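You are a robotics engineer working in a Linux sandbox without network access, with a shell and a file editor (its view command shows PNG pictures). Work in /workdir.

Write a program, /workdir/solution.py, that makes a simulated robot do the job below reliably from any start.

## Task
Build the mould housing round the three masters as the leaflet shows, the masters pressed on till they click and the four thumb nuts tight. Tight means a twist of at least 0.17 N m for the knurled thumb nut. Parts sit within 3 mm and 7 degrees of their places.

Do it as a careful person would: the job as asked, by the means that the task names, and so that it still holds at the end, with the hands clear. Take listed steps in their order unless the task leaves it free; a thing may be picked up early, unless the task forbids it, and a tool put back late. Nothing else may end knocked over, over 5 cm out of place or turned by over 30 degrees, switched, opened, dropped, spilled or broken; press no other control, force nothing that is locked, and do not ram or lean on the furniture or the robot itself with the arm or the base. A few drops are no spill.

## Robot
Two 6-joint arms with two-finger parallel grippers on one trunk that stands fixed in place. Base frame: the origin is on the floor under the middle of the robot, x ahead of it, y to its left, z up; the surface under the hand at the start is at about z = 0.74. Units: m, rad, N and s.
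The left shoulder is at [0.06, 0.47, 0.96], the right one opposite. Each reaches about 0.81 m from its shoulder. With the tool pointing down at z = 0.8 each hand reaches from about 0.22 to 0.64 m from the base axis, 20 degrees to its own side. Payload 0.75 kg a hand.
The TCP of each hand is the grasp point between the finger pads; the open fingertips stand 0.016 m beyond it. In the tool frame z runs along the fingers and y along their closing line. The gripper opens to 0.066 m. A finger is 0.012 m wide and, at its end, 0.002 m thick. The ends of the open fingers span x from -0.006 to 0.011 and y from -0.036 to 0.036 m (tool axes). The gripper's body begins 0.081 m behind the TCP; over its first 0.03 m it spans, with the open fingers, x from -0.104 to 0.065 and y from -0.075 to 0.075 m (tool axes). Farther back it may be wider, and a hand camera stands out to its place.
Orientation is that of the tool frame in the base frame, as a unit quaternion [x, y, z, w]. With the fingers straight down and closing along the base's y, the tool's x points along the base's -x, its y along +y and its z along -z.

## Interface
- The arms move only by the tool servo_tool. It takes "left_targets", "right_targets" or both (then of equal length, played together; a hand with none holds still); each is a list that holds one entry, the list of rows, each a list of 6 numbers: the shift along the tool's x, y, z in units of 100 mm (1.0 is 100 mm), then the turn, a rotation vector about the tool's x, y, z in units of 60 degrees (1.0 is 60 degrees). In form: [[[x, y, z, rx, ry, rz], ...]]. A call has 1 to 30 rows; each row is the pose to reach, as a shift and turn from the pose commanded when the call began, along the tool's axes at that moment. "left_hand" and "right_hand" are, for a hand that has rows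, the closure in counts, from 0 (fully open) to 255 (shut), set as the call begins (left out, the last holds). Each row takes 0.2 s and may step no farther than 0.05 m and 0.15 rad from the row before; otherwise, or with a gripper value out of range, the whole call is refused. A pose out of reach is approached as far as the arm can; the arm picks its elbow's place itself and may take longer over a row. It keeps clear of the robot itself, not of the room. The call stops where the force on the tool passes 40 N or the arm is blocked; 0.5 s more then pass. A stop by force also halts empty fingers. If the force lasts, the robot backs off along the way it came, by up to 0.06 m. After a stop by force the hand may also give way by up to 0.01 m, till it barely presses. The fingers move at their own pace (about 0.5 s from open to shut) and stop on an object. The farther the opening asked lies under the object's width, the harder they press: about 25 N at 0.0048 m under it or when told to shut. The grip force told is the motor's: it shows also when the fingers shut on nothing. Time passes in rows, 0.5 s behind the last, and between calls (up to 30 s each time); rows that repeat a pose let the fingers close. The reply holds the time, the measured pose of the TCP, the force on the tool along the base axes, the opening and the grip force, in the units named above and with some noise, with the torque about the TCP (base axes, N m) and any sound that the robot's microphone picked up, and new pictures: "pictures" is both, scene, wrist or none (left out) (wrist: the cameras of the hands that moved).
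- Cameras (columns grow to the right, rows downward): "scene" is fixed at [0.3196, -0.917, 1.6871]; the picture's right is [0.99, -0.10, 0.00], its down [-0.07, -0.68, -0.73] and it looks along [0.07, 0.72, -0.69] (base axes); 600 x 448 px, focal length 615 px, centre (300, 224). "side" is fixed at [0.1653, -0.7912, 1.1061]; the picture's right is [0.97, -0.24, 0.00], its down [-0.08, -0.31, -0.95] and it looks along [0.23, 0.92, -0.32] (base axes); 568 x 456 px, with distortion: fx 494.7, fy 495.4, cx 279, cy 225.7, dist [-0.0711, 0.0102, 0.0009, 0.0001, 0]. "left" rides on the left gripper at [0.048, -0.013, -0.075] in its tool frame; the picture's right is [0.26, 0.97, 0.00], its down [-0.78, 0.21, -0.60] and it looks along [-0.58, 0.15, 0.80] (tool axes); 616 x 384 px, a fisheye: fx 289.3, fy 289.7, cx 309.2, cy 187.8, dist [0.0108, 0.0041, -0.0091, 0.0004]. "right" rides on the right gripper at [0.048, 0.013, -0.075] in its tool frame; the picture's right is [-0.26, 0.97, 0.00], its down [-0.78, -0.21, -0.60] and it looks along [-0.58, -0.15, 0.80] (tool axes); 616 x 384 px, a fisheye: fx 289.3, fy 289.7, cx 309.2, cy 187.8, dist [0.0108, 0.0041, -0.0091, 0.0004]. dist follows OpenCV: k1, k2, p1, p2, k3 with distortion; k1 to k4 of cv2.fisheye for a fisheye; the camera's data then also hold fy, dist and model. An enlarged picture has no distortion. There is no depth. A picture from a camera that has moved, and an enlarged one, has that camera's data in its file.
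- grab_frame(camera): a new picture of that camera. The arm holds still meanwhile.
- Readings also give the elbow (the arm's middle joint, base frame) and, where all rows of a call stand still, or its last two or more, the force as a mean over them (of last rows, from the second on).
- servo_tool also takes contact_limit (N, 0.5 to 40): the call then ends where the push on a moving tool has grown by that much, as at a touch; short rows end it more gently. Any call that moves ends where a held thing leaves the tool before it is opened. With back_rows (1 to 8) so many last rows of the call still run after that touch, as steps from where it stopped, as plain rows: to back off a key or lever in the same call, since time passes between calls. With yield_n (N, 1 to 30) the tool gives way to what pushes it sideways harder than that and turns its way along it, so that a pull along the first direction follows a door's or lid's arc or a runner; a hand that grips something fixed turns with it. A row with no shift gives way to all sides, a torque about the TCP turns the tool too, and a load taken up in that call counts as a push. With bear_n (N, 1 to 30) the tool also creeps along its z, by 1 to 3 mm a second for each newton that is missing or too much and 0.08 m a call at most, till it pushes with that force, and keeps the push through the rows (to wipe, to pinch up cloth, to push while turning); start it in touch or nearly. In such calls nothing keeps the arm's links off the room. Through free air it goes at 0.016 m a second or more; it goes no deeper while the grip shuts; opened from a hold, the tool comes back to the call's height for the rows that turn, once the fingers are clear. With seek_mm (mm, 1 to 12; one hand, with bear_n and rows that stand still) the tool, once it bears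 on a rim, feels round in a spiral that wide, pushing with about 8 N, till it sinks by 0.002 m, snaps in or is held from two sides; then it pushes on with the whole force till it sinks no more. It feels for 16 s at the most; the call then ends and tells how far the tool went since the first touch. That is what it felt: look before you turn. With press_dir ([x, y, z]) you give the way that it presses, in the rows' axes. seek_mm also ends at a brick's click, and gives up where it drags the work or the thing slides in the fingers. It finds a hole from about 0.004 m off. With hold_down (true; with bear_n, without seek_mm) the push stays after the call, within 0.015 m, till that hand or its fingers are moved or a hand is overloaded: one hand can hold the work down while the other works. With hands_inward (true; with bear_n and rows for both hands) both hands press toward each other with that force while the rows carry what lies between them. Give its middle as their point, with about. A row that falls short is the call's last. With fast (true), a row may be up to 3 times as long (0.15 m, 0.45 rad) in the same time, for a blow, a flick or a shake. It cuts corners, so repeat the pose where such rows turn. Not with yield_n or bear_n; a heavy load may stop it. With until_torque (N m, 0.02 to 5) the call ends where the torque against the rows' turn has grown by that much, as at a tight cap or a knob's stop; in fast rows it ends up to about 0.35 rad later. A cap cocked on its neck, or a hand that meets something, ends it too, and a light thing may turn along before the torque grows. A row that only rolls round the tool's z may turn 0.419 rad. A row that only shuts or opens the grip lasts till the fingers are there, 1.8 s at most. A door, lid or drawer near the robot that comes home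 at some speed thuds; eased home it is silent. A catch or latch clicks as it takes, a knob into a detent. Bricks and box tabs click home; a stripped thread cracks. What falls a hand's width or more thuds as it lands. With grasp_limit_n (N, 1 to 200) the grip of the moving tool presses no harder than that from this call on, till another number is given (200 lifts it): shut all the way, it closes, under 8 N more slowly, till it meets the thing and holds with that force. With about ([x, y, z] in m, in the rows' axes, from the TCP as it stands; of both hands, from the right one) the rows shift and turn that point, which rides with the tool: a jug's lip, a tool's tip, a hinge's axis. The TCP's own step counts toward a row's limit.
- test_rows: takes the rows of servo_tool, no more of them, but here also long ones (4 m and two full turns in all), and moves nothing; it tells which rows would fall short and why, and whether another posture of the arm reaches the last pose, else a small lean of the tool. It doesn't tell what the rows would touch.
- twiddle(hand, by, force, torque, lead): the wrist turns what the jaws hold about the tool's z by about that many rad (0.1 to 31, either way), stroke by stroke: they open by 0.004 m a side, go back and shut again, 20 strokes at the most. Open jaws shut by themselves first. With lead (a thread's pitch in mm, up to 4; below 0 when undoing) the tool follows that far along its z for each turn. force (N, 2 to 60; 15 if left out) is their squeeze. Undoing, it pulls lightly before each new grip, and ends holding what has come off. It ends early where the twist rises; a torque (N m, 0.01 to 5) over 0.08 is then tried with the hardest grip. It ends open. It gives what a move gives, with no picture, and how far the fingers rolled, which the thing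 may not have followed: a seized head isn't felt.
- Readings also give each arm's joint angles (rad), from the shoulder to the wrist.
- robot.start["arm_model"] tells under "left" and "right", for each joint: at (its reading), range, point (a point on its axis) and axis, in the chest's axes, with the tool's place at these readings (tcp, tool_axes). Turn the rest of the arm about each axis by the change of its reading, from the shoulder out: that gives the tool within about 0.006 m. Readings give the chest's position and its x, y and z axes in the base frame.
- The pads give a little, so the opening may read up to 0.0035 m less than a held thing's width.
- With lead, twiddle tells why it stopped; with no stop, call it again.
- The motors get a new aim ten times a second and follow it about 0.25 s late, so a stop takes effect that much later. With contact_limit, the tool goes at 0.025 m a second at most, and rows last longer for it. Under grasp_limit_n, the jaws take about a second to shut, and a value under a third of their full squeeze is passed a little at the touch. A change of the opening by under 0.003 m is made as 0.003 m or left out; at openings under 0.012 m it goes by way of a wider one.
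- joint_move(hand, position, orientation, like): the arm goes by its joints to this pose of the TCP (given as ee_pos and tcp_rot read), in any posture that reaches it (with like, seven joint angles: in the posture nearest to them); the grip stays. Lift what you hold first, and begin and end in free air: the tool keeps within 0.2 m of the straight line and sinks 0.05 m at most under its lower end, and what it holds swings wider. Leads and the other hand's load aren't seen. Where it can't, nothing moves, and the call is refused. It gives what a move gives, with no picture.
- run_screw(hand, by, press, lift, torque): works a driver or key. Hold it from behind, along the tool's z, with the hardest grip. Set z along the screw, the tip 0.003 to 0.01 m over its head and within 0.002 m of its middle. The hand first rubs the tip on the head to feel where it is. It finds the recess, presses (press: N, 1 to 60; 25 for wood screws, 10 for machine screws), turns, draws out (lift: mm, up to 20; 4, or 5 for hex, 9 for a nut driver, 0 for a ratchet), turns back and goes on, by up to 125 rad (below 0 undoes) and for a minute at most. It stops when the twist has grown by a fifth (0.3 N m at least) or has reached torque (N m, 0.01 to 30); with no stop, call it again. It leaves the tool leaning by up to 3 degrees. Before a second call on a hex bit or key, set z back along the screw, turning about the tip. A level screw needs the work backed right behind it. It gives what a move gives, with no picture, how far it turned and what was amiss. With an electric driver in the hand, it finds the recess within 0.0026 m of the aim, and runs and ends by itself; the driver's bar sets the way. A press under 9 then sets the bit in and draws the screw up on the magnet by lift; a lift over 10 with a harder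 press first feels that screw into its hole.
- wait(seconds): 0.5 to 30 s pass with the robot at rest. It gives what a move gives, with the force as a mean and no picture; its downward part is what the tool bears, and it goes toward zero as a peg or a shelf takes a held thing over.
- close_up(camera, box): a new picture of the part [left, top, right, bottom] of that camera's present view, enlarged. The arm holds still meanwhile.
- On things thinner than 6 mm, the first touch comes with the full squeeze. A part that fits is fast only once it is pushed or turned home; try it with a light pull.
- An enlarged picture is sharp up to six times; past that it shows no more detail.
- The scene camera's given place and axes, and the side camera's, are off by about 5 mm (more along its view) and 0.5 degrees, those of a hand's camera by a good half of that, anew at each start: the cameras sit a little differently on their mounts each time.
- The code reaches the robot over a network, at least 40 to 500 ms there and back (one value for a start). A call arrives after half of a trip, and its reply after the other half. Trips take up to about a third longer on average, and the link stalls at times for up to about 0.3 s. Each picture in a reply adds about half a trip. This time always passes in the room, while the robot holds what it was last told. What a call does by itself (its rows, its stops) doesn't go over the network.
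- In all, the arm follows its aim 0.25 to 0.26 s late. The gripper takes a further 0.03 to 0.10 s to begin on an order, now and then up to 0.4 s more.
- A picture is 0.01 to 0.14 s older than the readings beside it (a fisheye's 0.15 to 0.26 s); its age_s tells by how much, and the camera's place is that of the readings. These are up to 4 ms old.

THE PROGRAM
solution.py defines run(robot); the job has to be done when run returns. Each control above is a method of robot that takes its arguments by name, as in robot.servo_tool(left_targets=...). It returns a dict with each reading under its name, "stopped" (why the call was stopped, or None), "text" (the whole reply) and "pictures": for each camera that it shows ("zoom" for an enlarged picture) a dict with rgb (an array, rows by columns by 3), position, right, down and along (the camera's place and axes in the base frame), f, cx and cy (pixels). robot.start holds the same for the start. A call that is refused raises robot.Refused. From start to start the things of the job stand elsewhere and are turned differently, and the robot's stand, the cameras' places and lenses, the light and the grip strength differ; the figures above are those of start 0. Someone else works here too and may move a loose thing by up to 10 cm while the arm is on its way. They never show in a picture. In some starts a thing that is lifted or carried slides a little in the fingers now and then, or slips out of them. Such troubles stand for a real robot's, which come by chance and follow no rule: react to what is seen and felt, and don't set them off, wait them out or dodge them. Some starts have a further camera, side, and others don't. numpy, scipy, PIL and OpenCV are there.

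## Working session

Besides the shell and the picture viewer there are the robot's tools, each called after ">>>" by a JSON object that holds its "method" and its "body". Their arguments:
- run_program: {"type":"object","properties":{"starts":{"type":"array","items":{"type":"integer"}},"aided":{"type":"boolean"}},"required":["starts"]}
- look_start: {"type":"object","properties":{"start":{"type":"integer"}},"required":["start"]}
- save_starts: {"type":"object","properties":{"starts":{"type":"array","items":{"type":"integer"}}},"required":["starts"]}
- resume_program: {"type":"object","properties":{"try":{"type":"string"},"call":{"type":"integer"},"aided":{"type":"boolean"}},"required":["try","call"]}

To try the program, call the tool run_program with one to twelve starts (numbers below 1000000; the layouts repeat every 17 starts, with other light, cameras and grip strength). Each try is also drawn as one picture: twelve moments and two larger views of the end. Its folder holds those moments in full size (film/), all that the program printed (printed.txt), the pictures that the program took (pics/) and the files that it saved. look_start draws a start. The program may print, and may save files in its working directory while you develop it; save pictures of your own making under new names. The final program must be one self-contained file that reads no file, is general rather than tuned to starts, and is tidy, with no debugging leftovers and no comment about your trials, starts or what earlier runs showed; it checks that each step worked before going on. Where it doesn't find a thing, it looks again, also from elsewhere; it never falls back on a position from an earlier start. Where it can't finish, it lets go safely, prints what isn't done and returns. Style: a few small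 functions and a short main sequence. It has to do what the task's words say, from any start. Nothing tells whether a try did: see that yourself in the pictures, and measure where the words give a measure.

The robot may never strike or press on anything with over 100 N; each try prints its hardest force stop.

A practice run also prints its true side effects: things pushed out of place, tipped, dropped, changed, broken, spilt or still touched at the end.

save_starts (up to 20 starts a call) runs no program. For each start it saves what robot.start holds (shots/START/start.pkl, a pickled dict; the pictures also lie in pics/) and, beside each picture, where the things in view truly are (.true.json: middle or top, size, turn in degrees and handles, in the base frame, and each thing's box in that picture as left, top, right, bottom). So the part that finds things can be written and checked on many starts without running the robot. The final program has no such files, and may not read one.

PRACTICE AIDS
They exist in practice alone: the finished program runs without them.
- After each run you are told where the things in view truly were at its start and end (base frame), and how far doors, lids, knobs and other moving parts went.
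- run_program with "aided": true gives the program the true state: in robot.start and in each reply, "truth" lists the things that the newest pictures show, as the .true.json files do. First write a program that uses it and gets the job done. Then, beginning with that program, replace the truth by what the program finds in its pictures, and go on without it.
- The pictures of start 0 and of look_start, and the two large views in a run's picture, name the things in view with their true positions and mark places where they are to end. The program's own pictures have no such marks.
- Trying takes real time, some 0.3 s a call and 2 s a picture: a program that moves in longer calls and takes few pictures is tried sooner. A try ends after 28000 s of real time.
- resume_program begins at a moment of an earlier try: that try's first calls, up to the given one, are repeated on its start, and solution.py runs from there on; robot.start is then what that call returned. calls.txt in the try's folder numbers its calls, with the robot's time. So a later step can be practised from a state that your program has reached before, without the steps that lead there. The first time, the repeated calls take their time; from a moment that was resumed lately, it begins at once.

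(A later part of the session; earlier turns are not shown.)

```bash
cd /workdir && cat src/j_hands.py src/k_nuts.py
```

```text
# ---------------------------------------------------------------- fine motions

class Approach:
    """Toward a goal along a line in short steps, steered by the readings so that given points keep to that line."""

    EASE = np.array([1.3, 2, 3, 10, 10, 12]) * 1e-3

    def __init__(self, arm, goal, points=(FINGERTIP,), axis=UP):
        self.arm, self.goal, self.points, self.axis = arm, goal, np.array(points), axis
        self.focus, self.at_ease, self.stray_at_touch = self.points.mean(0), None, 0
        self.across = np.eye(3) - np.outer(axis, axis)

    @property
    def miss(self):
        return (apply(self.goal, self.focus) - apply(self.arm.tool, self.focus)) @ self.across

    @property
    def height(self):
        return (apply(self.arm.tool, self.focus) - apply(self.goal, self.focus)) @ self.axis

    @property
    def stray(self):
        return np.linalg.norm((apply(self.arm.tool, self.points) - apply(self.goal, self.points)) @ self.across, axis=1).max()

    @property
    def floor(self):
        """The lowest level, from just under the goal upward, that the joints allow."""
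        levels = np.arange(-5, 20) * MM
        return levels[np.argmax(self.arm.slack(pose(np.outer(levels, self.axis)) @ self.goal) > 0.025)]

    @property
    def lag(self):
        return self.arm.joints(self.arm.target) - self.arm.joints(self.arm.tool)

    def command(self, changes):
        if not self.arm.drive(self.arm.joints(self.arm.target) + changes):
            raise Trouble("the " + self.arm.name + " arm was stopped")

    def step(self, rise, gain=0.6):
        """Move along the line; sideways it is mostly the wrist that steers, as it has the least friction."""
        along, rates = np.eye(3) - self.across, self.arm.rates(self.focus)
        miss = np.r_[self.miss, to_vector(self.goal @ inv(self.arm.tool))[3:]]
        care = (np.kron(np.diag([1, 0]), self.across / (0.3 * MM) ** 2 + along / (2 * MM) ** 2)
                + np.kron(np.diag([0, 1]), self.across / (0.45 * DEG) ** 2 + along / (0.15 * DEG) ** 2))
        steer = np.linalg.solve(rates.T @ care @ rates + np.diag(self.EASE ** -2), rates.T @ care @ miss)
        self.command(gain * steer + np.linalg.solve(rates, np.r_[rise * self.axis, 0, 0, 0]))

    def push(self, force, rows=1):
        """Have the joints' springs add a force to what the hand bears on."""
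        if self.at_ease is None:
            self.at_ease = self.lag
        self.command(np.outer(np.arange(1, rows + 1) / rows, force @ self.arm.rates(self.focus)[:3] / STIFFNESS))

    def ease(self):
        """Take the push off again, slowly."""
        if self.at_ease is not None:
            self.command(np.outer(np.linspace(0.2, 1, 5), self.at_ease - self.lag))
        self.at_ease = None

    def swoop(self, level, opening=None):
        """Go to a level without steering."""
        end = pose(level * self.axis) @ self.goal
        count = int(max(gap(self.arm.tool, end) / np.array([10 * MM, 0.1]))) + 2
        if not self.arm.follow(between(self.arm.tool, end, np.arange(1, count + 1) / count), opening):
            raise Trouble("the " + self.arm.name + " arm was stopped")

    def sink(self, level, step=3 * MM, leeway=np.inf):
        """Go on to a level, pausing to line up when farther than leeway off; tells whether nothing was in the way."""
        mark, stray, idle, pauses, free = self.height, self.stray, 0, 8, np.clip(self.arm.load, 1.5, 4)
        while self.height > level + 0.7 * MM:
            touching = self.arm.load > free + 2
            pause = pauses > 0 and self.stray > leeway and not touching
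            drop = 0 if pause else np.clip(self.height - level, 1.2 * MM, step)
            self.step(-drop, 0.2 if touching else 0.7 if pause else 0.6)
            idle, pauses = idle + drop, pauses - pause
            if self.height < mark - 0.8 * MM:
                mark, idle, free = self.height, 0, min(max(self.arm.load, 1.5), free + 0.5)
                stray = self.stray
            if self.arm.load > free + 8 or idle > 5 * MM and self.arm.load > free + 3.5 or idle > 16 * MM:
                self.stray_at_touch = min(stray, self.stray)
                self.step(idle + 2 * MM, 0)
                return False
        return True

    def line_up(self, tolerance, tries=7):
        for _ in range(tries):
            if self.stray < tolerance:
                break
            self.step(0, 0.7)

    def climb(self, level, step=8 * MM):
        for _ in range(20):
            if self.height > level:
                break
            self.step(step if self.arm.load > -2 else min(step, 4.5 * MM))


# ---------------------------------------------------------------- picking and placing

def match(views, shape, T, spread, covers, turns):
    """Fit a shape near a pose, searching a little wider, and in these turns, if it does not match well at once."""
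    fit = fit_pose(views, shape, T, spread, covers, (24, 14, 7, 4))
    if fit.support >= FAIR_MATCH:
        return fit
    variances, axes = np.linalg.eigh(spread[:3, :3])
    slides = np.mgrid[0:1, -8:9, -8:9].reshape(3, -1).T * 0.5 * np.sqrt(variances) @ (T[:3, :3] @ axes).T
    starts = [slid(views, shape, T @ turned, slides, 4, covers)[1] for turned in turns]
    fits = [fit_pose(views, shape, start, spread, covers, (14, 7, 4)) for start in starts]
    return best_of([(fit.support + 0.05, fit)] + [(other.support, other) for other in fits])[1]


def right_way_up(view, T, covers):
    """A nut's pose, turned over if it is the other side that shows; the rim of the collar tells them apart."""
    plain = T if T[:3, 2] @ (view.T - T)[:3, 3] > 0 else T @ OVERTURN
    top, bottom = (fit_pose([view], NUT.shape, U, doubt(0.7, 1), covers, (7, 4)) for U in (plain, plain @ OVERTURN))
    rim = fit_pose([view], COLLAR, bottom.T @ OVERTURN, doubt(0.4, 0.1), covers, (7, 4))
    shown = bottom.T if bottom.support + rim.support > top.support + 0.24 else top.T
    return T if shown[:3, 2] @ T[:3, 2] > 0 else shown


def sight(bench, arm, thing, spread, turns=(np.eye(4),), least=GOOD_MATCH):
    """Refine a thing's pose in a new picture; tells whether it matched."""
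    view = arm.look(thing.corners, 25)
    if arm.held is thing:
        thing.T = arm.tool @ arm.hold
    covers = screens(bench, thing.T, thing)
    fit = match([view], thing.kind.shape, thing.T, spread, covers, turns)
    if thing.kind is NUT and thing.slot is None:
        fit.T = right_way_up(view, fit.T, covers)
    debug_fit(bench, arm, view, thing, fit)
    if fit.support > least:
        thing.T = fit.T
    return fit.support > least


def sight_lying(bench, arm, thing):
    """Refine the pose of a thing that lies somewhere."""
    rise, tilt = gap(settled(bench, thing.kind, thing.T), thing.T)
    level, axis = rise < 7 * MM and tilt < 2 * DEG, thing.T[:3, 2]
    turns = inv(thing.T) @ about(thing.T[:3, 3], rot_z(np.array([0, -15, 15, -30, 30]) * DEG)) @ thing.T
    spread = doubt((3, 3, 0.75), (1.5, 1.5, 5)) if level else doubt((3, 3, 2.5), 5)
    if not sight(bench, arm, thing, seen_from(thing.T, spread), turns):
        raise Trouble("the " + thing.kind.name + " is not where it was")
    if level and thing.T[:3, 2] @ axis < 0:
        thing.T = settled(bench, thing.kind, thing.T)


def track_plate(bench, views, spread=2 * MM, turns=(np.eye(4),)):
    """Measure anew where the plate stands, as it can slide: by the frame once that is on, and then by itself."""
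    fits, leeway = [], np.inf
    for frame in [thing for thing in bench.things if thing.kind is FRAME and thing.slot] + [None]:
        shape, T = (FRAME.shape, frame.T) if frame else (PLATE, bench.plate)
        covers = [(thing.kind.shape, thing.T) for thing in bench.things if thing is not frame]
        fits.append(match(views, shape, T, doubt((spread / MM,) * 2 + (0.02,), (0.005, 0.005, spread / 3 / MM)), covers, turns))
        debug_plate(bench, views[-1], fits[-1], covers, shape)
        if fits[-1].support > FAIR_MATCH and fits[-1].count > 30 and gap(fits[-1].T, T)[0] < leeway:
            bench.move_plate(fits[-1].T @ inv(T) @ bench.plate)
            spread, turns, leeway = 1.2 * MM, (), 2.4 * MM
    if max(fit.support for fit in fits) < GOOD_MATCH and fits[0].count > 40:
        raise Trouble("the base plate is not where it was")


def look_at_slot(bench, arm, slot):
    """Track the plate by what shows of it round a slot, and by a wide picture too if that is little."""
    size = np.maximum(slot.kind.half[:2].max(), 35 * MM) / MM
    views = [arm.look(apply(bench.plate, slot.T[:3, 3]) + block((-size, size), (-size, size), (-35, 0)))]
    if len(visible_edges(views[0], PLATE, bench.plate, [(thing.kind.shape, thing.T) for thing in bench.things])[0]) < 70:
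        views.append(arm.look())
    track_plate(bench, views)


def inspect(bench, arm):
    """Measure how the part sits in the fingers."""
    thing = arm.held
    thing.T = arm.tool @ arm.hold
    turns = inv(arm.hold) @ about(PINCH, rot_y(np.array([0, -10, 10, -20, 20, -32, 32]) * DEG)) @ arm.hold
    if not arm.holding or not sight(bench, arm, thing, seen_from(arm.hold, doubt((1.5, 0.4, 1.5), (1, 4, 1))), turns):
        raise Trouble("the " + thing.kind.name + " is not seen in the hand")
    arm.hold = inv(arm.tool) @ thing.T


def close_on(arm, thing, like, number):
    """Shut the fingers on a thing, which comes to lie square and midway between them."""
    kind = thing.kind
    arm.grip(0)
    arm.grip(0)
    if abs(arm.width + 1.5 * MM - kind.widths[number]) > 3.5 * MM:
        raise Trouble("the fingers missed the " + kind.name)
    hold = inv(arm.tool) @ thing.T @ kind.likes[like]
    pinch = hold @ kind.grasps[number] @ pose(PINCH)
    squared = about(pinch[:3, 3], swing(pinch[:3, 1], (0, 1, 0)))
    arm.held, arm.hold = thing, shift(y=-pinch[1, 3]) @ squared @ hold


def pick(bench, arm, thing, skew, like, number):
    """Take a part up; tells whether it did, as it does not if the part is seen to lie the other way up."""
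    kind = thing.kind
    expected = thing.T @ kind.likes[like]
    park(bench, bench.other(arm))
    top = thing.corners[:, 2].max() - apply(expected @ kind.grasps[number], FINGERTIP)[2]
    travel(bench, arm, raised(arm, skewed(thing, expected @ kind.grasps[number], skew), top + 18 * MM), kind.widths[number] + 2 * SPARE)
    sight_lying(bench, arm, thing)
    turns = gap(thing.T @ kind.likes, expected)[1]
    if turns.min() > 120 * DEG:
        return False
    like = turns.argmin()
    approach = Approach(arm, skewed(thing, thing.T @ kind.likes[like] @ kind.grasps[number], skew))
    approach.swoop(top + 4 * MM)
    approach.sink(6 * MM, 6 * MM)
    approach.sink(0 if top > 4 * MM else -3 * MM)
    if approach.height > 3 * MM:
        approach.swoop(top + 18 * MM)
        raise Trouble("the fingers cannot get round the " + kind.name)
    approach.line_up(1.2 * MM, 3)
    close_on(arm, thing, like, number)
    approach.climb(14 * MM if kind in WALLS else 4 * MM)
    approach.swoop(35 * MM)
    inspect(bench, arm)
    return True


def let_go(bench, arm, spare=SPARE):
    """Open the fingers and draw them up clear of the part."""
    thing, approach = arm.held, Approach(arm, arm.tool)
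    thing.T, arm.held = arm.tool @ arm.hold, None
    arm.follow(arm.tool[None], arm.width + 1.5 * MM + 2 * spare, 2)
    top = thing.corners[:, 2].max() - apply(arm.tool, FINGERTIP)[2]
    approach.climb(min(top, 12 * MM))
    approach.swoop(top + 20 * MM)


def bring(bench, arm, T):
    """Carry the part to a pose and see how it sits in the fingers."""
    travel(bench, arm, T @ inv(arm.hold))
    inspect(bench, arm)


def unveiling(arm, T, point):
    """A pose of the held part, moved aside as far as it takes for the camera to see a point past it."""
    camera = inv(arm.hold) @ arm.eye
    for U in pose(np.outer(np.arange(0, 36, 5) * MM, unit((T @ camera)[:3, 1] * (1, 1, 0)))) @ T:
        if arm.slack(U @ inv(arm.hold)) > 0.02 and not arm.held.kind.shape.hides(camera[:3, 3], apply(inv(U), [point]), 3 * MM)[0]:
            return U
    return T


def lowering(bench, arm, T, short=0):
    """The approach that takes the held part down to a pose, steered by its lowest points."""
    goal, corners = T @ inv(arm.hold), arm.held.kind.shape.corners
    if gap(arm.tool, goal)[1] > 7 * DEG and strain(arm, bench.relief(), goal[None], arm.width - 3 * MM, short=short)[0] == np.inf:
        raise Trouble("the " + arm.held.kind.name + " has turned in the fingers")
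    heights = apply(T, corners)[:, 2]
    return Approach(arm, goal, apply(arm.hold, corners[heights < heights.min() + 2 * MM]))


def put_down(bench, arm, T):
    bring(bench, arm, shift(z=20 * MM) @ T)
    thing, approach = arm.held, lowering(bench, arm, T)
    approach.swoop(7 * MM)
    approach.sink(-4 * MM)
    if approach.height > 5 * MM:
        raise Trouble("the " + thing.kind.name + " does not get down to the board")
    let_go(bench, arm)
    thing.T = settled(bench, thing.kind, thing.T)
    sight_lying(bench, arm, thing)


def hand_over(bench, giver, T, like, number):
    """Pass a wall to the other hand in the air."""
    taker, thing = bench.other(giver), giver.held
    grasp = thing.kind.likes[like] @ thing.kind.grasps[number]
    bring(bench, giver, T)
    travel(bench, taker, thing.T @ grasp @ shift(z=-45 * MM), 24 * MM)
    sight(bench, taker, thing, doubt(1.5, 1))
    goal = thing.T @ grasp
    approach = Approach(taker, goal, axis=-goal[:3, 2])
    approach.swoop(8 * MM)
    approach.line_up(2 * MM, 3)
    approach.swoop(0)
    approach.line_up(1 * MM, 4)
    close_on(taker, thing, like, number)
    giver.held = None
    giver.grip(giver.width + 21 * MM)
    Approach(giver, giver.tool, axis=-giver.tool[:3, 2]).swoop(50 * MM)
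    park(bench, giver)
    inspect(bench, taker)
    return taker


def onto_stud(approach):
    """Touch the stud's tip with the nut till that happens in line with it; tells whether the nut then stands on it."""
    for attempt in range(4):
        approach.line_up(0.6 * MM, 7 * bool(attempt))
        if approach.sink(-4.3 * MM, 1.5 * MM, 0.8 * MM):
            break
        if approach.stray_at_touch < (1.1 + 0.2 * attempt) * MM and approach.height < 4.5 * MM:
            return approach.height > -3 * MM
    return False


def into_slot(approach, slot, leniency):
    """Lower a part into its slot; tells whether it got so far down that it will slide the rest."""
    floor = approach.floor if slot.slide else -5 * MM
    if approach.sink(slot.entry - 4 * MM, 1.5 * MM):
        approach.sink(min(max(floor + 5 * MM, 6 * MM), slot.entry), 7 * MM)
        approach.sink(floor, 2.5 * MM)
    return approach.height < max(floor + 7.2 * MM, 4.5 * MM * (slot.kind in WALLS)) + leniency


def insert(bench, arm, slot, seat):
    """Set the part into its slot, lifting it and aiming anew each time it catches."""
    bench.sounds.clear()
    nut, holds = slot.kind is NUT, []
    for attempt in range(4 if nut else 8):
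        aside = rot_z(2.4 * attempt)[:3, 0] * 0.45 * MM * np.sqrt(max(attempt - 1, 0))
        above = shift(z=slot.entry + 20 * MM) @ bench.plate @ seat
        bring(bench, arm, unveiling(arm, above, apply(bench.plate, seat[:3, 3]) - 5 * MM * UP) if nut else above)
        holds.append(arm.hold)
        if slot.kind in WALLS and gap(holds[0], arm.hold)[1] > 8 * DEG:
            raise Trouble("the " + slot.kind.name + " has turned in the fingers")
        look_at_slot(bench, arm, slot)
        approach = lowering(bench, arm, pose(aside) @ bench.plate @ seat, slot.slide)
        approach.swoop(slot.entry + 10 * MM)
        approach.sink(slot.entry + 2.5 * MM, 2 * MM)
        approach.line_up(0.5 * MM)
        debug_step(approach, "gate")
        done = onto_stud(approach) if nut else into_slot(approach, slot, 0.25 * MM * attempt)
        debug_step(approach, "end")
        if done:
            return approach
        approach.climb(slot.entry + 3 * MM)
        approach.swoop(slot.entry + 20 * MM)
    raise Trouble("the " + slot.kind.name + " does not go in")


def clicked(bench):
    """Whether a master was heard to go home, and not to come off again."""
    return bench.sounds[-1:] in (["snap"], ["click"])


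def push_till_click(bench, approach, most):
    """Push down harder and harder, and sideways against the way that the master tips, till it clicks or slips."""
    lowest = approach.height - 3 * MM
    for _ in range(most // 4 + 3):
        if clicked(bench) or approach.height < lowest or np.linalg.norm(approach.miss) > 5 * MM:
            break
        approach.push(0.5 * approach.miss / MM - np.clip(most - approach.arm.load, 0, 4) * UP)
        debug_step(approach, "press")
    approach.ease()


def prodding(arm, relief, point, leans):
    """Poses of the shut hand with its tip on a point, and how badly each suits a push straight down."""
    turns = rot_z(np.arange(24)[:, None] * 15 * DEG) @ rot_y(np.pi + np.r_[0, leans, np.negative(leans)] * DEG)
    poses = pose(point) @ turns.reshape(-1, 4, 4) @ pose(-FINGERTIP)
    askew = abs(np.cross(unit((point - arm.shoulder) * (1, 1, 0)), poses[:, :3, 2])[:, 2])
    return poses, strain(arm, relief, shift(z=5 * MM) @ poses, 0) + 8 * askew


def press_home(bench, thing):
    """Press a master on with the shut fingers on its top."""
    kind, relief, top = thing.kind, bench.relief(thing), thing.kind.half[2] * UP
    poses, costs = map(np.array, zip(*(prodding(arm, relief, apply(thing.T, top), (10, 20, 30, 40)) for arm in bench.arms)))
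    costs += 8 * (1 + poses[..., 2, 2]) + [np.dot((3, 0.15), gap(arm.tool, poses[0])) for arm in bench.arms]
    side, number = np.unravel_index(costs.argmin(), costs.shape)
    arm, hold = bench.arms[side], pose(-apply(thing.T, top)) @ poses[side, number]
    park(bench, bench.other(arm))
    travel(bench, arm, shift(z=22 * MM) @ poses[side, number], 30 * MM)
    if not sight(bench, arm, thing, doubt((1.5, 1.5, 0.3), (1.5, 1.5, 0.01 if kind.round else 2))):
        raise Trouble("the " + kind.name + " is not seen on its peg")
    approach = Approach(arm, pose(apply(thing.T, top)) @ hold)
    approach.swoop(13 * MM, 0)
    approach.sink(5.5 * MM)
    approach.line_up(0.5 * MM, 4)
    approach.sink(-3 * MM, 2 * MM)
    push_till_click(bench, approach, 32)
    approach.climb(approach.height + 3 * MM)
    approach.swoop(25 * MM)


# ---------------------------------------------------------------- screwing the nuts down

PITCH, NUT_OPENING, TURN = 0.8 * MM, 38 * MM, 2 * np.pi
TIGHT, WRIST_FRICTION, HOLD_DOWN = 0.17, 0.11, 16
ON_FRAME, ON_RIM = [(0, 72, 54)], [(-12, 86, 3), (12, 86, 3), (-56, 20, 3), (-56, 42, 3)]


def the_frame(bench):
    return next(thing for thing in bench.things if thing.kind is FRAME)


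def longest_run(flags):
    edges = np.flatnonzero(np.diff(np.r_[0, flags, 0])).reshape(-1, 2)
    return slice(*max(edges, key=np.ptp, default=(0, 0)))


def stroke_arc(bench, arm, thing, step=2.5 * DEG):
    """The best clockwise sweep of grasps round a nut's axis: the first grasp, from the nut's middle, and the angle."""
    relief, options = bench.relief(thing), []
    seated = shift(*thing.T[:2, 3], the_frame(bench).T[2, 3] + FRAME.half[2] + NUT.half[2])
    for grasp, _, _ in grasps(0, [(0, 0, 0.5)], (0, 15, 25, 35, 42, 48, 54)):
        lean = round(np.arccos(min(-grasp[2, 2], 1)) / DEG)
        arc = rot_z(-np.arange(0, 2 * TURN, step)) @ grasp @ shift(0 if lean else 3 * MM)
        joints = arm.joints(seated @ arc)
        fine = (arm.slack(seated @ arc) > 0.04) & (arm.slack(shift(z=25 * MM) @ seated @ arc) > 0)
        fine[1:] &= abs(np.diff(joints, axis=0)).max(1) < 3.3 * step
        fine[fine] = relief.room(shift(z=-1.5 * MM) @ seated @ arc[fine], hand_points(19)) == 3
        for elbow, worth in ((0.55, 0.5), (0.65, 0.75), (0.8, 1)) if lean else ((0.6, 1),):
            run = longest_run(fine & (joints[:, 2] > elbow))
            spare = max(run.stop - run.start - 1 - int(168 * DEG / step), 0)
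            span = (run.stop - run.start - 1 - spare) * step
            options.append((worth * span * np.exp(-lean / 60), arc[run.start + spare // 2], span))
    _, first, span = best_of(options)
    if span < 15 * DEG:
        raise Trouble("the " + arm.name + " hand cannot turn the nut")
    return first, span


def holding_poses(bench, arm):
    """Where the shut hand may press, and at what cost: on the plate's rim, or on the frame once a nut clamps that."""
    frame, clamped = the_frame(bench), any(slot.done for slot in bench.slots if slot.kind is NUT)
    points = apply(bench.plate, np.multiply(ON_FRAME if clamped else ON_RIM, (MM, MM * arm.side, MM)))
    relief, hand = bench.relief() if clamped else bench.relief(frame), hand_points(0)
    poses, costs = map(np.concatenate, zip(*(prodding(arm, relief, point, (15, 30, 38, 45, 55)) for point in points)))
    poses, costs = poses[np.isfinite(costs)], costs[np.isfinite(costs)]
    clearance = FRAME.shape.distance(apply(inv(frame.T) @ poses, hand[hand[:, 2] < -10 * MM])).min(1)
    clear = (clearance > 4 * MM) & (relief.room(shift(z=-15 * MM) @ poses, hand[hand[:, 2] < -65 * MM]) > 1)
    return poses[clear], (costs + 15 * MM / clearance)[clear]


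def hold_down(bench, arm, sweep):
    """Press the housing onto the board with the shut fingers, clear of the other hand's sweep."""
    poses, costs = holding_poses(bench, arm)
    spare = np.min([hand_gap(T, 19, poses) for T in sweep], 0, initial=60 * MM) - 20 * MM
    if not (spare > 0).any():
        raise Trouble("the " + arm.name + " hand cannot hold the housing down")
    goal = poses[np.argmin(costs + 30 * MM / np.maximum(spare, 1e-9))]
    approach = Approach(arm, goal, axis=-goal[:3, 2])
    travel(bench, arm, goal @ shift(z=-40 * MM), 0)
    approach.swoop(10 * MM)
    approach.line_up(2 * MM, 3)
    approach.swoop(0)
    for rows in 4, 2:
        approach.push(min(arm.load - HOLD_DOWN, 0) * UP, rows)
    debug_step(approach, "hold %s" % v6(inv(bench.plate) @ arm.tool @ pose(FINGERTIP))[:3])
    if arm.load < HOLD_DOWN / 2 or apply(goal - arm.tool, FINGERTIP)[2] > 9 * MM:
        raise Trouble("the " + arm.name + " hand misses the housing")
    return approach


class Strokes:
    """One hand at a nut on its stud: it grips, turns along an arc, lets go and goes back."""

    def __init__(self, bench, arm, slot):
        self.bench, self.arm, self.slot, self.thing = bench, arm, slot, slot.thing
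        self.thing.T = pose(self.thing.T[:3, 3])
        self.first, self.span = stroke_arc(bench, arm, slot.thing)
        self.at, self.count, self.idle = self.span / 2, 0, [WRIST_FRICTION] * 2
        self.pace = np.clip(5 / max(np.hypot(*self.first[:2, 2]), 0.1), 7.6, 23) * DEG

    def pose(self, at):
        return pose(self.thing.T[:3, 3]) @ rot_z(-at) @ self.first

    def look(self):
        if not sight(self.bench, self.arm, self.thing, doubt((2.5, 2.5, 0.7), (0.3, 0.3, 0.01))):
            raise Trouble("the nut is not seen on its stud")

    def arrive(self):
        look_at_slot(self.bench, self.arm, self.slot)
        self.look()
        approach = Approach(self.arm, self.pose(self.at))
        approach.swoop(10 * MM)
        approach.sink(0.5 * MM, 4 * MM)

    def move(self, end, opening=None, press=0.0):
        """Go to a place on the arc, aiming lower by press; if the grip is to change, the fingers first get time for that."""
        stops = np.linspace(self.at, end, int(abs(end - self.at) / self.pace) + 2)
        fast, self.at = abs(stops[1] - stops[0]) > 8 * DEG, end
        stops = np.r_[stops[:1].repeat(0 if opening is None else 2), stops[1:]]
        poses = shift(z=-press * np.minimum(np.arange(len(stops)) / 3, 1)) @ self.pose(stops)
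        if not self.arm.follow(poses, opening, free=bool(opening), fast=fast):
            raise Trouble("the " + self.arm.name + " arm was stopped at the nut")

    def regrip(self):
        """Open and go back to the arc's start, once more if the arm does not settle at the nut's height there."""
        for _ in range(3):
            self.move(0, NUT_OPENING)
            if self.count % max(round(TURN / self.span), 2) == 0:
                self.look()
            approach, self.count = Approach(self.arm, self.pose(0)), self.count + 1
            debug_step(approach, "regrip")
            if approach.height < -3 * MM:
                approach.climb(-2.5 * MM, 4 * MM)
            if approach.height > 2.5 * MM:
                approach.sink(1.5 * MM, 2 * MM)
            approach.line_up(2 * MM, 2)
            if abs(approach.height) < 3.5 * MM:
                break
            self.move(min(self.span, 30 * DEG), NUT_OPENING)
        else:
            self.move(0, NUT_OPENING)

    def stroke(self, angle):
        """Go on along the arc with the nut in the fingers, by an angle at the most; gives how far."""
        for _ in range(4):
            if not self.count or self.at > self.span - 4 * DEG or Approach(self.arm, self.pose(self.at)).stray > 4.5 * MM:
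                self.regrip()
            start = self.at
            self.move(min(start + angle, self.span), None if start else 0, 2 * MM * (self.slot.turned < 0.8 * TURN))
            if self.arm.width > 19 * MM:
                return self.at - start
            self.count = 0
        raise Trouble("the " + self.arm.name + " hand keeps losing the nut")

    def turn(self, angle):
        """Turn the nut on; gives the twist that then works against the turn, beyond the friction of the joints."""
        angle = self.stroke(angle)
        self.slot.turned += angle
        self.thing.T = shift(z=-angle * PITCH / TURN * (self.slot.turned < 6 * TURN)) @ self.thing.T
        moment = self.arm.reply[self.arm.name + "_moment"][2]
        if self.slot.turned < 5 * TURN:
            self.idle.append(moment)
        debug_turn(self)
        return moment - np.median(self.idle)

    def tighten(self):
        """Whole strokes while the nut is far from the frame, shorter ones then, and small ones once it bears."""
        while self.slot.turned + self.span < 5.3 * TURN:
            self.turn(self.span)
        twists, efforts, limit = [], 0, max(self.slot.turned, 5 * TURN) + 4 * TURN
        while self.slot.turned < limit and efforts < 60:
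            bears = max(twists[-7:], default=0) > 0.09
            twists.append(self.turn((9 if bears else 43) * DEG))
            efforts += bears
            wanted = TIGHT + 0.07 * np.clip(1.5 - efforts / 20, 0, 1)
            if twists[-1] >= wanted and max(twists[:-1], default=0) >= wanted - 0.04:
                debug_wrench(self, twists)
                return
        raise Trouble("the nut does not get tight")

    def leave(self):
        self.arm.follow(self.arm.tool[None], NUT_OPENING, 2)
        Approach(self.arm, self.arm.tool).swoop(25 * MM)


def screw_down(bench, slot):
    """With the other hand holding the housing, run a nut down and tighten it."""
    arm = bench.arms[int(slot.T[1, 3] < 0)]
    strokes = Strokes(bench, arm, slot)
    park(bench, bench.other(arm))
    travel(bench, arm, shift(z=25 * MM) @ strokes.pose(strokes.at), NUT_OPENING)
    holder = hold_down(bench, bench.other(arm), strokes.pose(np.linspace(0, strokes.span, 16)))
    strokes.arrive()
    strokes.tighten()
    strokes.leave()
    strokes.look()
    holder.ease()
    holder.swoop(40 * MM)
```

```bash
cd /workdir && cat src/m_main.py src/g_bench.py; cat /tmp/h.py
```

```text
# ---------------------------------------------------------------- the job

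def get_ready(bench):
    """Find the base plate, calibrate both arms on it and find all the parts."""
    left, right = bench.arms
    park(bench, right)
    bench.calibration = Calibration(bench.arms, find_plate(bench, left))
    bench.board = bench.plate = bench.calibration.plate
    for arm in bench.arms:
        park(bench, bench.other(arm))
        calibrate(bench, arm)
    take_stock(bench)


def loose(bench, kind):
    return [thing for thing in bench.things if thing.kind is kind and thing.slot is None]


def fit_between_posts(bench, slot):
    """Set a wall's slot midway between its two posts as they truly stand."""
    posts = apply(inv(bench.plate), [thing.T[:3, 3] for thing in bench.things if thing.kind is POST])
    ends = apply(slot.T, np.outer((1, -1), (0, slot.kind.half[1], 0)))
    a, b = posts[np.linalg.norm(posts - ends[:, None], axis=2).argmin(1)]
    slot.T = shift(*(a + b)[:2] / 2, slot.T[2, 3]) @ rot_z(np.arctan2(*(a - b)[1::-1]) - np.pi / 2)


def move_aside(bench, thing):
    """Lay a part down somewhere else, where it is in nobody's way and easy to take."""
    plan = Plan(bench, thing, next(slot for slot in bench.slots[::-1] if slot.kind is thing.kind), detour=True)
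    cost, arm, *grasp = plan.first_grasp()
    debug_plan(thing, cost, arm, *grasp)
    if cost < np.inf and pick(bench, arm, thing, *grasp):
        put_down(bench, arm, plan.next_move(arm)[1])
    return cost < np.inf


def fetch_early(bench):
    """Bring forward the parts that the growing housing would shut off from the hands."""
    for thing in loose(bench, POST) + loose(bench, NUT):
        if thing.T[0, 3] < bench.plate[0, 3] - 0.06 or gap(thing.T, bench.plate)[0] > 0.2:
            continue
        last = max(k for k, slot in enumerate(bench.slots) if slot.kind is thing.kind)
        to_come = [Thing(slot.kind, bench.plate @ slot.T) for slot in bench.slots[:last] if slot.thing is None]
        now, later = (pick_costs(bench, bench.relief(thing, also=also), thing).min() for also in ([], to_come))
        if later > now + 3:
            move_aside(bench, thing)


def make_room(bench, thing):
    """Move aside the loose neighbour that is most in the way of grasping a part; tells whether there was one."""
    near = [t for t in bench.things if t is not thing and t.slot is None and t.kind.topple and gap(t.T, thing.T)[0] < 0.15]
    near.sort(key=lambda t: -np.isfinite(pick_costs(bench, bench.relief(thing, t), thing)).sum())
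    return any(move_aside(bench, t) for t in near[:2])


def carry(bench, thing, slot):
    """Take a part into its slot, gripping it anew on the way as often as it takes; gives the last approach."""
    for _ in range(9):
        if not any(arm.held for arm in bench.arms):
            plan = Plan(bench, thing, slot)
            cost, arm, *grasp = plan.first_grasp()
            debug_plan(thing, cost, arm, *grasp)
            if cost == np.inf and make_room(bench, thing):
                continue
            if cost == np.inf:
                break
            if not pick(bench, arm, thing, *grasp):
                continue
        move, goal = plan.next_move(arm)
        debug_move(arm, move, goal)
        if move == "seat":
            return insert(bench, arm, slot, goal)
        if move == "pass":
            arm = hand_over(bench, arm, *goal)
        else:
            put_down(bench, arm, goal)
    raise Trouble("no way is found to take the " + thing.kind.name + " to its place")


def seat(bench, slot):
    """Put a part into its slot, let it go and see that it stays."""
    if not loose(bench, slot.kind):
        raise Trouble("no " + slot.kind.name + " is found")
    fetch_early(bench)
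    things = loose(bench, slot.kind)
    thing = things[0] if len(things) == 1 else min(things, key=lambda thing: Plan(bench, thing, slot).first_grasp()[0])
    approach, slot.turned = carry(bench, thing, slot), 0
    if slot.kind in MASTERS:
        push_till_click(bench, approach, 24)
    let_go(bench, approach.arm)
    look_at_slot(bench, approach.arm, slot)
    seats = bench.plate @ slot.T @ thing.kind.likes
    thing.T = seats[gap(seats, thing.T)[1].argmin()]
    least = GOOD_MATCH + 0.07 * (slot.kind in WALLS)
    seen = sight(bench, approach.arm, thing, doubt((1.2, 1.2, 0.8), (0.3, 0.3, 2)), least=least) and sits(bench, thing, slot)
    if not seen and not (slot.kind in MASTERS and clicked(bench)):
        raise Trouble("the " + slot.kind.name + " is not seen in its place")
    return thing


def fill(bench, slot):
    """One line of the leaflet: the part in its place and, if it is to be, pressed on or screwed tight."""
    if slot.kind in WALLS:
        fit_between_posts(bench, slot)
    slot.thing = next((thing for thing in loose(bench, slot.kind) if sits(bench, thing, slot)), None) or seat(bench, slot)
    slot.thing.slot = slot
    if slot.kind in MASTERS and not clicked(bench):
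        press_home(bench, slot.thing)
        if not clicked(bench):
            raise Trouble("the " + slot.kind.name + " does not click")
    if slot.kind is NUT:
        screw_down(bench, slot)
    slot.done = True


def set_aside(bench, arm):
    """Leave what a hand still holds in the slot that it has reached, or else on the nearest free place."""
    thing = arm.held
    thing.T = arm.tool @ arm.hold
    if any(sits(bench, thing, slot) for slot in bench.slots if slot.kind is thing.kind):
        return let_go(bench, arm)
    Approach(arm, arm.tool).climb(25 * MM)
    relief, level = bench.relief(thing), settled(bench, thing.kind, arm.tool @ arm.hold)
    level = pose((0, 0, level[2, 3] - apply(level, thing.kind.shape.corners)[:, 2].min()), level[:3, :3])
    poses = (free_spots(bench, relief)[:, None] @ rot_z(np.arange(24) * 15 * DEG) @ level).reshape(-1, 4, 4)
    costs = strain(arm, relief, poses @ inv(arm.hold), arm.width) + 9 * (relief.room(shift(z=MM) @ poses, thing.kind.shape.skin(4 * MM)) < 3)
    put_down(bench, arm, poses[costs.argmin()])


def free_hands(bench):
    """Let go of everything safely and take both hands out of the way."""
    for arm in sorted(bench.arms, key=lambda arm: -arm.width):
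        if arm.holding:
            with contextlib.suppress(Trouble):
                set_aside(bench, arm)
        arm.held = None
        if gap(arm.tool, rest_pose(arm))[0] > 0.03:
            arm.grip(min(arm.width + 14 * MM, OPENING) if arm.width > MM else 0)
            arm.follow(arm.way(arm.tool, raised(arm, arm.tool, 0.06), 10 * MM), free=False)
    for arm in sorted(bench.arms, key=lambda arm: -arm.tool[2, 3]):
        park(bench, arm)


def persist(bench, step, *arguments, tries=7):
    """Do a step; after a mishap free the hands, look at everything anew and try again."""
    for arm in bench.arms:
        arm.unlucky.clear()
    for attempt in range(tries):
        try:
            if attempt:
                free_hands(bench)
            if attempt and not bench.blind:
                take_stock(bench)
            return step(bench, *arguments)
        except (Trouble, bench.robot.Refused) as trouble:
            print("Mishap:", trouble)
            for arm in bench.arms:
                arm.unlucky.append(arm.tool)
            debug_trouble(bench)
    raise Trouble("too many mishaps")


def run(robot):
    bench = Bench(robot)
    try:
        persist(bench, get_ready, tries=3)
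        for slot in bench.slots:
            persist(bench, fill, slot)
    except Trouble:
        print("Not done:", ", ".join(slot.kind.name for slot in bench.slots if not slot.done))
    with contextlib.suppress(Trouble):
        persist(bench, free_hands, tries=2)


# ---------------------------------------------------------------- moving about

class Bench:
    """The two arms and what is known of the things before them."""

    def __init__(self, robot):
        self.robot, self.sounds = robot, []
        self.arms = [Arm(self, name) for name in ("left", "right")]
        self.things, self.slots, self.blind, self.calibration = [], leaflet(), True, None
        self.board = self.plate = shift(0.47, 0, PLATE_HEIGHT)

    def move_plate(self, T):
        for thing in self.things:
            if thing.slot is not None:
                thing.T = tidied(T @ inv(self.plate) @ thing.T)
        self.plate = tidied(T)

    def other(self, arm):
        return self.arms[arm is self.arms[0]]

    def relief(self, *without, also=()):
        held = [arm.held for arm in self.arms]
        things = [thing for thing in self.things if thing not in without and thing not in held]
        return Relief(self.board, self.plate, things + list(also), self.leaflet_edge(), self.blind)

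    def leaflet_edge(self):
        """How far the hands may go toward the leaflet, all along the board: farther where a part lies out there."""
        y = np.arange(-0.6, 0.6, 0.01)
        edge = np.full_like(y, LEAFLET_EDGE * MM)
        for thing in self.things:
            x, middle = apply(inv(self.board), thing.T[:3, 3])[:2]
            edge = np.maximum(edge, min(x + 0.035, 0.21) - 0.4 * np.maximum(abs(y - middle) - 0.03, 0))
        return y, edge


def screens(bench, T, thing=None):
    """What may hide a thing at a pose: the racks, other things close to it, and the fingers that hold it."""
    near = [t for t in bench.things if t is not thing and np.linalg.norm(t.T[:3, 3] - T[:3, 3]) < 0.13]
    hands = [(arm.fingers, arm.tool) for arm in bench.arms if thing and arm.held is thing]
    return [(t.kind.shape, t.T) for t in near] + [(FITTINGS, bench.board)] + hands


def load_points(arm):
    points = hand_points(round(arm.width / 2 / MM))
    if arm.held is None:
        return points
    return np.r_[points, apply(arm.hold, arm.held.kind.shape.skin(4 * MM))]


def hand_gap(tool, half_opening, poses):
    """How far a hand at each of these poses stays from one at the tool's pose."""
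    points = apply(inv(tool) @ poses, np.r_[PALM.skin(25 * MM), finger_shape(6).skin(20 * MM)])
    return np.minimum(PALM.distance(points), finger_shape(half_opening).distance(points)).min(-1)


def rest_pose(arm):
    return hand_down((0.22, 0.44 * arm.side, 1.0))


def raised(arm, T, height):
    """A pose this much higher, drawn in toward the shoulder as far as the arm's reach demands."""
    inward = unit((arm.shoulder - T[:3, 3]) * (1, 1, 0))
    poses = pose(height * UP + np.outer(np.arange(0, 0.1, 0.005), inward)) @ T
    return poses[np.argmax(arm.slack(poses) > 0.02)]


def route(bench, arm, goal):
    """A clear way to a pose: straight by the joints, or over the top."""
    relief, points, start = bench.relief(), load_points(arm), arm.tool
    best, far = (0, None), np.hypot(*(goal - start)[:2, 3]) > 0.04
    least = [max(bench.board[2, 3] + LOOSE_TOP - apply(T, points)[:, 2].min(), 0) * far for T in (start, goal)]
    for rise, drop in np.add(sorted(itertools.product((0, 0.03, 0.06, 0.1, 0.16), repeat=2), key=sum), least):
        stops = [start] + [raised(arm, T, h) for T, h in ((start, rise), (goal, drop)) if h] + [goal]
        legs = [arm.way(a, b, 8 * MM, 0.05) for a, b in zip(stops, stops[1:])]
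        fine = np.concatenate(legs)
        room = relief.room(fine, points)
        room[:min(np.argmax(room > 0), len(legs[0]) - 1) if rise else 0] = 1
        inner = relief.room(shift(z=-10 * MM) @ fine, points)[4:-4]
        level = room.min() and room.min() + min(inner, default=3)
        if level > best[0]:
            best = level, stops
        if level >= min(room[0], room[-1]) + 3:
            break
    if not best[0]:
        raise Trouble("no clear way for the " + arm.name + " arm")
    return np.concatenate([arm.way(a, b) for a, b in zip(best[1], best[1][1:])])


def travel(bench, arm, goal, opening=None):
    if not arm.follow(route(bench, arm, goal), opening, 2) or gap(arm.tool, goal)[0] > 28 * MM:
        arm.aim, arm.adrift = arm.read, True
        raise Trouble("the " + arm.name + " arm was stopped on its way")


def park(bench, arm):
    if gap(arm.tool, rest_pose(arm))[0] > 0.03:
        travel(bench, arm, rest_pose(arm))
    if arm.adrift:
        arm.zero()


def viewpoints(bench, arm, point, distances, leans=(0, 20, 40)):
    """Poses within reach and clear of everything in which the camera sees a point just past the fingertips."""
    heading = np.arctan2(*(point - arm.shoulder)[1::-1])
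    poses = np.array([hand_down((0, 0, 0), heading + roll * DEG, lean * DEG, heading + side * DEG)
                      for roll in range(-150, 151, 30) for lean in leans for side in (-50, 0, 50)[lean == 0:3 - (lean == 0)]])
    sight = unit(FINGERTIP - arm.eye[:3, 3])
    poses = np.concatenate([pose(point - apply(poses, arm.eye[:3, 3] + distance * sight)) @ poses for distance in distances])
    poses = poses[arm.slack(poses) > 0.08]
    return poses[bench.relief().room(shift(z=-10 * MM) @ poses, load_points(arm)) == 3]


def find_plate(bench, arm):
    """Look down from one place after another till the plate is seen, stripe and all."""
    for x, y, roll in [(0.3, 0.15, 0), (0.4, 0.2, -0.4), (0.28, 0.05, 0.3), (0.36, 0.33, -0.8), (0.42, 0.1, -1.2)]:
        T = hand_down((x, y * arm.side, 1.06), roll * arm.side, 0.15, -0.7 * arm.side)
        if arm.slack(T) < 0:
            continue
        travel(bench, arm, T)
        view = arm.look()
        guess = spot_plate(view)
        fits = [sight_plate(view, guess @ rot_z(half_turn)) for half_turn in (0, np.pi)]
        stripes = [apply(fit.T, np.linspace((-62.5, -50, 0), (-62.5, 50, 0), 21) * MM) for fit in fits]
        reds = [(view.clear(s) & (tone_level(view.sample(view.pixels(s)), "red") > 30)).sum() for s in stripes]
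        if max(reds) > 7 and fits[np.argmax(reds)].support > 0.4:
            return fits[np.argmax(reds)].T
    raise Trouble("the base plate is not found")


def calibrate(bench, arm, count=8):
    """Sight the plate from postures that differ as much as possible, and solve for the arm's errors."""
    poses = viewpoints(bench, arm, bench.plate[:3, 3], (0.21, 0.26), (0, 15, 30, 45))
    joints = arm.joints(poses) * (3, 3, 3, 2, 2, 1)
    chosen = [np.argmin(abs(joints[:, 5]))]
    while len(chosen) < count:
        chosen.append(np.linalg.norm(joints[:, None] - joints[chosen], axis=2).min(1).argmax())
    views = []
    for T in poses[sorted(chosen, key=lambda k: joints[k, 5])]:
        travel(bench, arm, T)
        views.append(arm.look(apply(arm.tool, arm.fingers.corners[arm.fingers.corners[:, 2] > 0]), 35))
    fits = [sight_plate(view, bench.plate) for view in views]
    least = max(0.4, 0.7 * max(fit.support for fit in fits))
    good = [(view, fit) for view, fit in zip(views, fits) if fit.support > least]
    if len(good) < count / 2 + 1:
        raise Trouble("the plate is seen too seldom to calibrate the " + arm.name + " arm")
    for view, fit in good:
        bench.calibration.add(arm, view, fit)
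    bench.calibration.eyes[bench.arms.index(arm)] = fit_fingers(arm, views[::3])
    bench.calibration.solve()
    bench.board = bench.plate = bench.calibration.plate


def overview(bench, arm, x, y, distance=0.3):
    """A wide picture round a place of the board, as much from above as the arm can."""
    poses = viewpoints(bench, arm, apply(bench.board, (x * MM, y * MM, -BOARD_DEPTH * MM)), (distance,), (0, 12, 24, 36))
    if not len(poses):
        return []
    cameras = poses @ arm.eye
    cost = 3 * cameras[:, 2, 2] + abs(cameras[:, 0, 0]) + 0.2 * abs(arm.joints(poses) - arm.joints(arm.tool)).max(1)
    travel(bench, arm, poses[cost.argmin()], OPENING)
    return [arm.look()]
__name__='x'; exec(open('/workdir/dev/t_w.py').read())
np.set_printoptions(precision=0)
for P in [(.47,.04),(.52,.14),(.52,.04),(.47,.09),(.57,.09),(.573,.08)]:
    b=Bench(R); b.blind=False; b.board=b.plate=shift(*P,.763)
    b.things=[Thing(s.kind,b.plate@s.T) for s in b.slots[:12]]
    for t,s in zip(b.things,b.slots): t.slot=s; s.done=True
    for s in b.slots[12:]:
        t=Thing(NUT,b.plate@s.T); b.things.append(t); s.thing=t; t.slot=s; t0=time.time()
        arm=b.arms[int(s.T[1,3]<0)]; h=b.other(arm); st=Strokes(b,arm,s); sweep=st.pose(np.linspace(0,st.span,16))
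        poses,costs=holding_poses(b,h); spare=np.min([hand_gap(T,19,poses) for T in sweep],0,initial=.06)-.02
        k=np.argmin(costs+.03/np.maximum(spare,1e-9)); T=poses[k]; hp=hand_points(0); fr=the_frame(b)
        pts=apply(inv(b.plate)@T,hp); low=pts[pts[:,2].argmin()]
        print(P,s.T[:2,3]*1000,'span %.0f lean %.0f'%(st.span/DEG,np.arccos(min(1,-st.first[2,2]))/DEG),'| n',len(poses),(spare>0).sum(),'tip',apply(inv(b.plate)@T,FINGERTIP)*1000,'low',low*1000,'lean %.0f'%(np.arccos(-T[2,2])/DEG),'head %.0f'%(np.arctan2(T[1,2],T[0,2])/DEG),'armhead %.0f'%(np.arctan2(*(T[:3,3]-h.shoulder)[1::-1])/DEG),'cam %.1f'%T[2,0],'cost %.1f spare %.0f clr %.0f'%(costs[k],spare[k]*1000,FRAME.shape.distance(apply(inv(fr.T)@T,hp[hp[:,2]<-.01])).min()*1000),'back room',b.relief().room((T@shift(z=-.04))[None],hp),'sl %.2f'%h.slack(T@shift(z=-.04)),'%.1fs'%(time.time()-t0))
        t.T=shift(z=-.0046)@t.T; s.done=True
```

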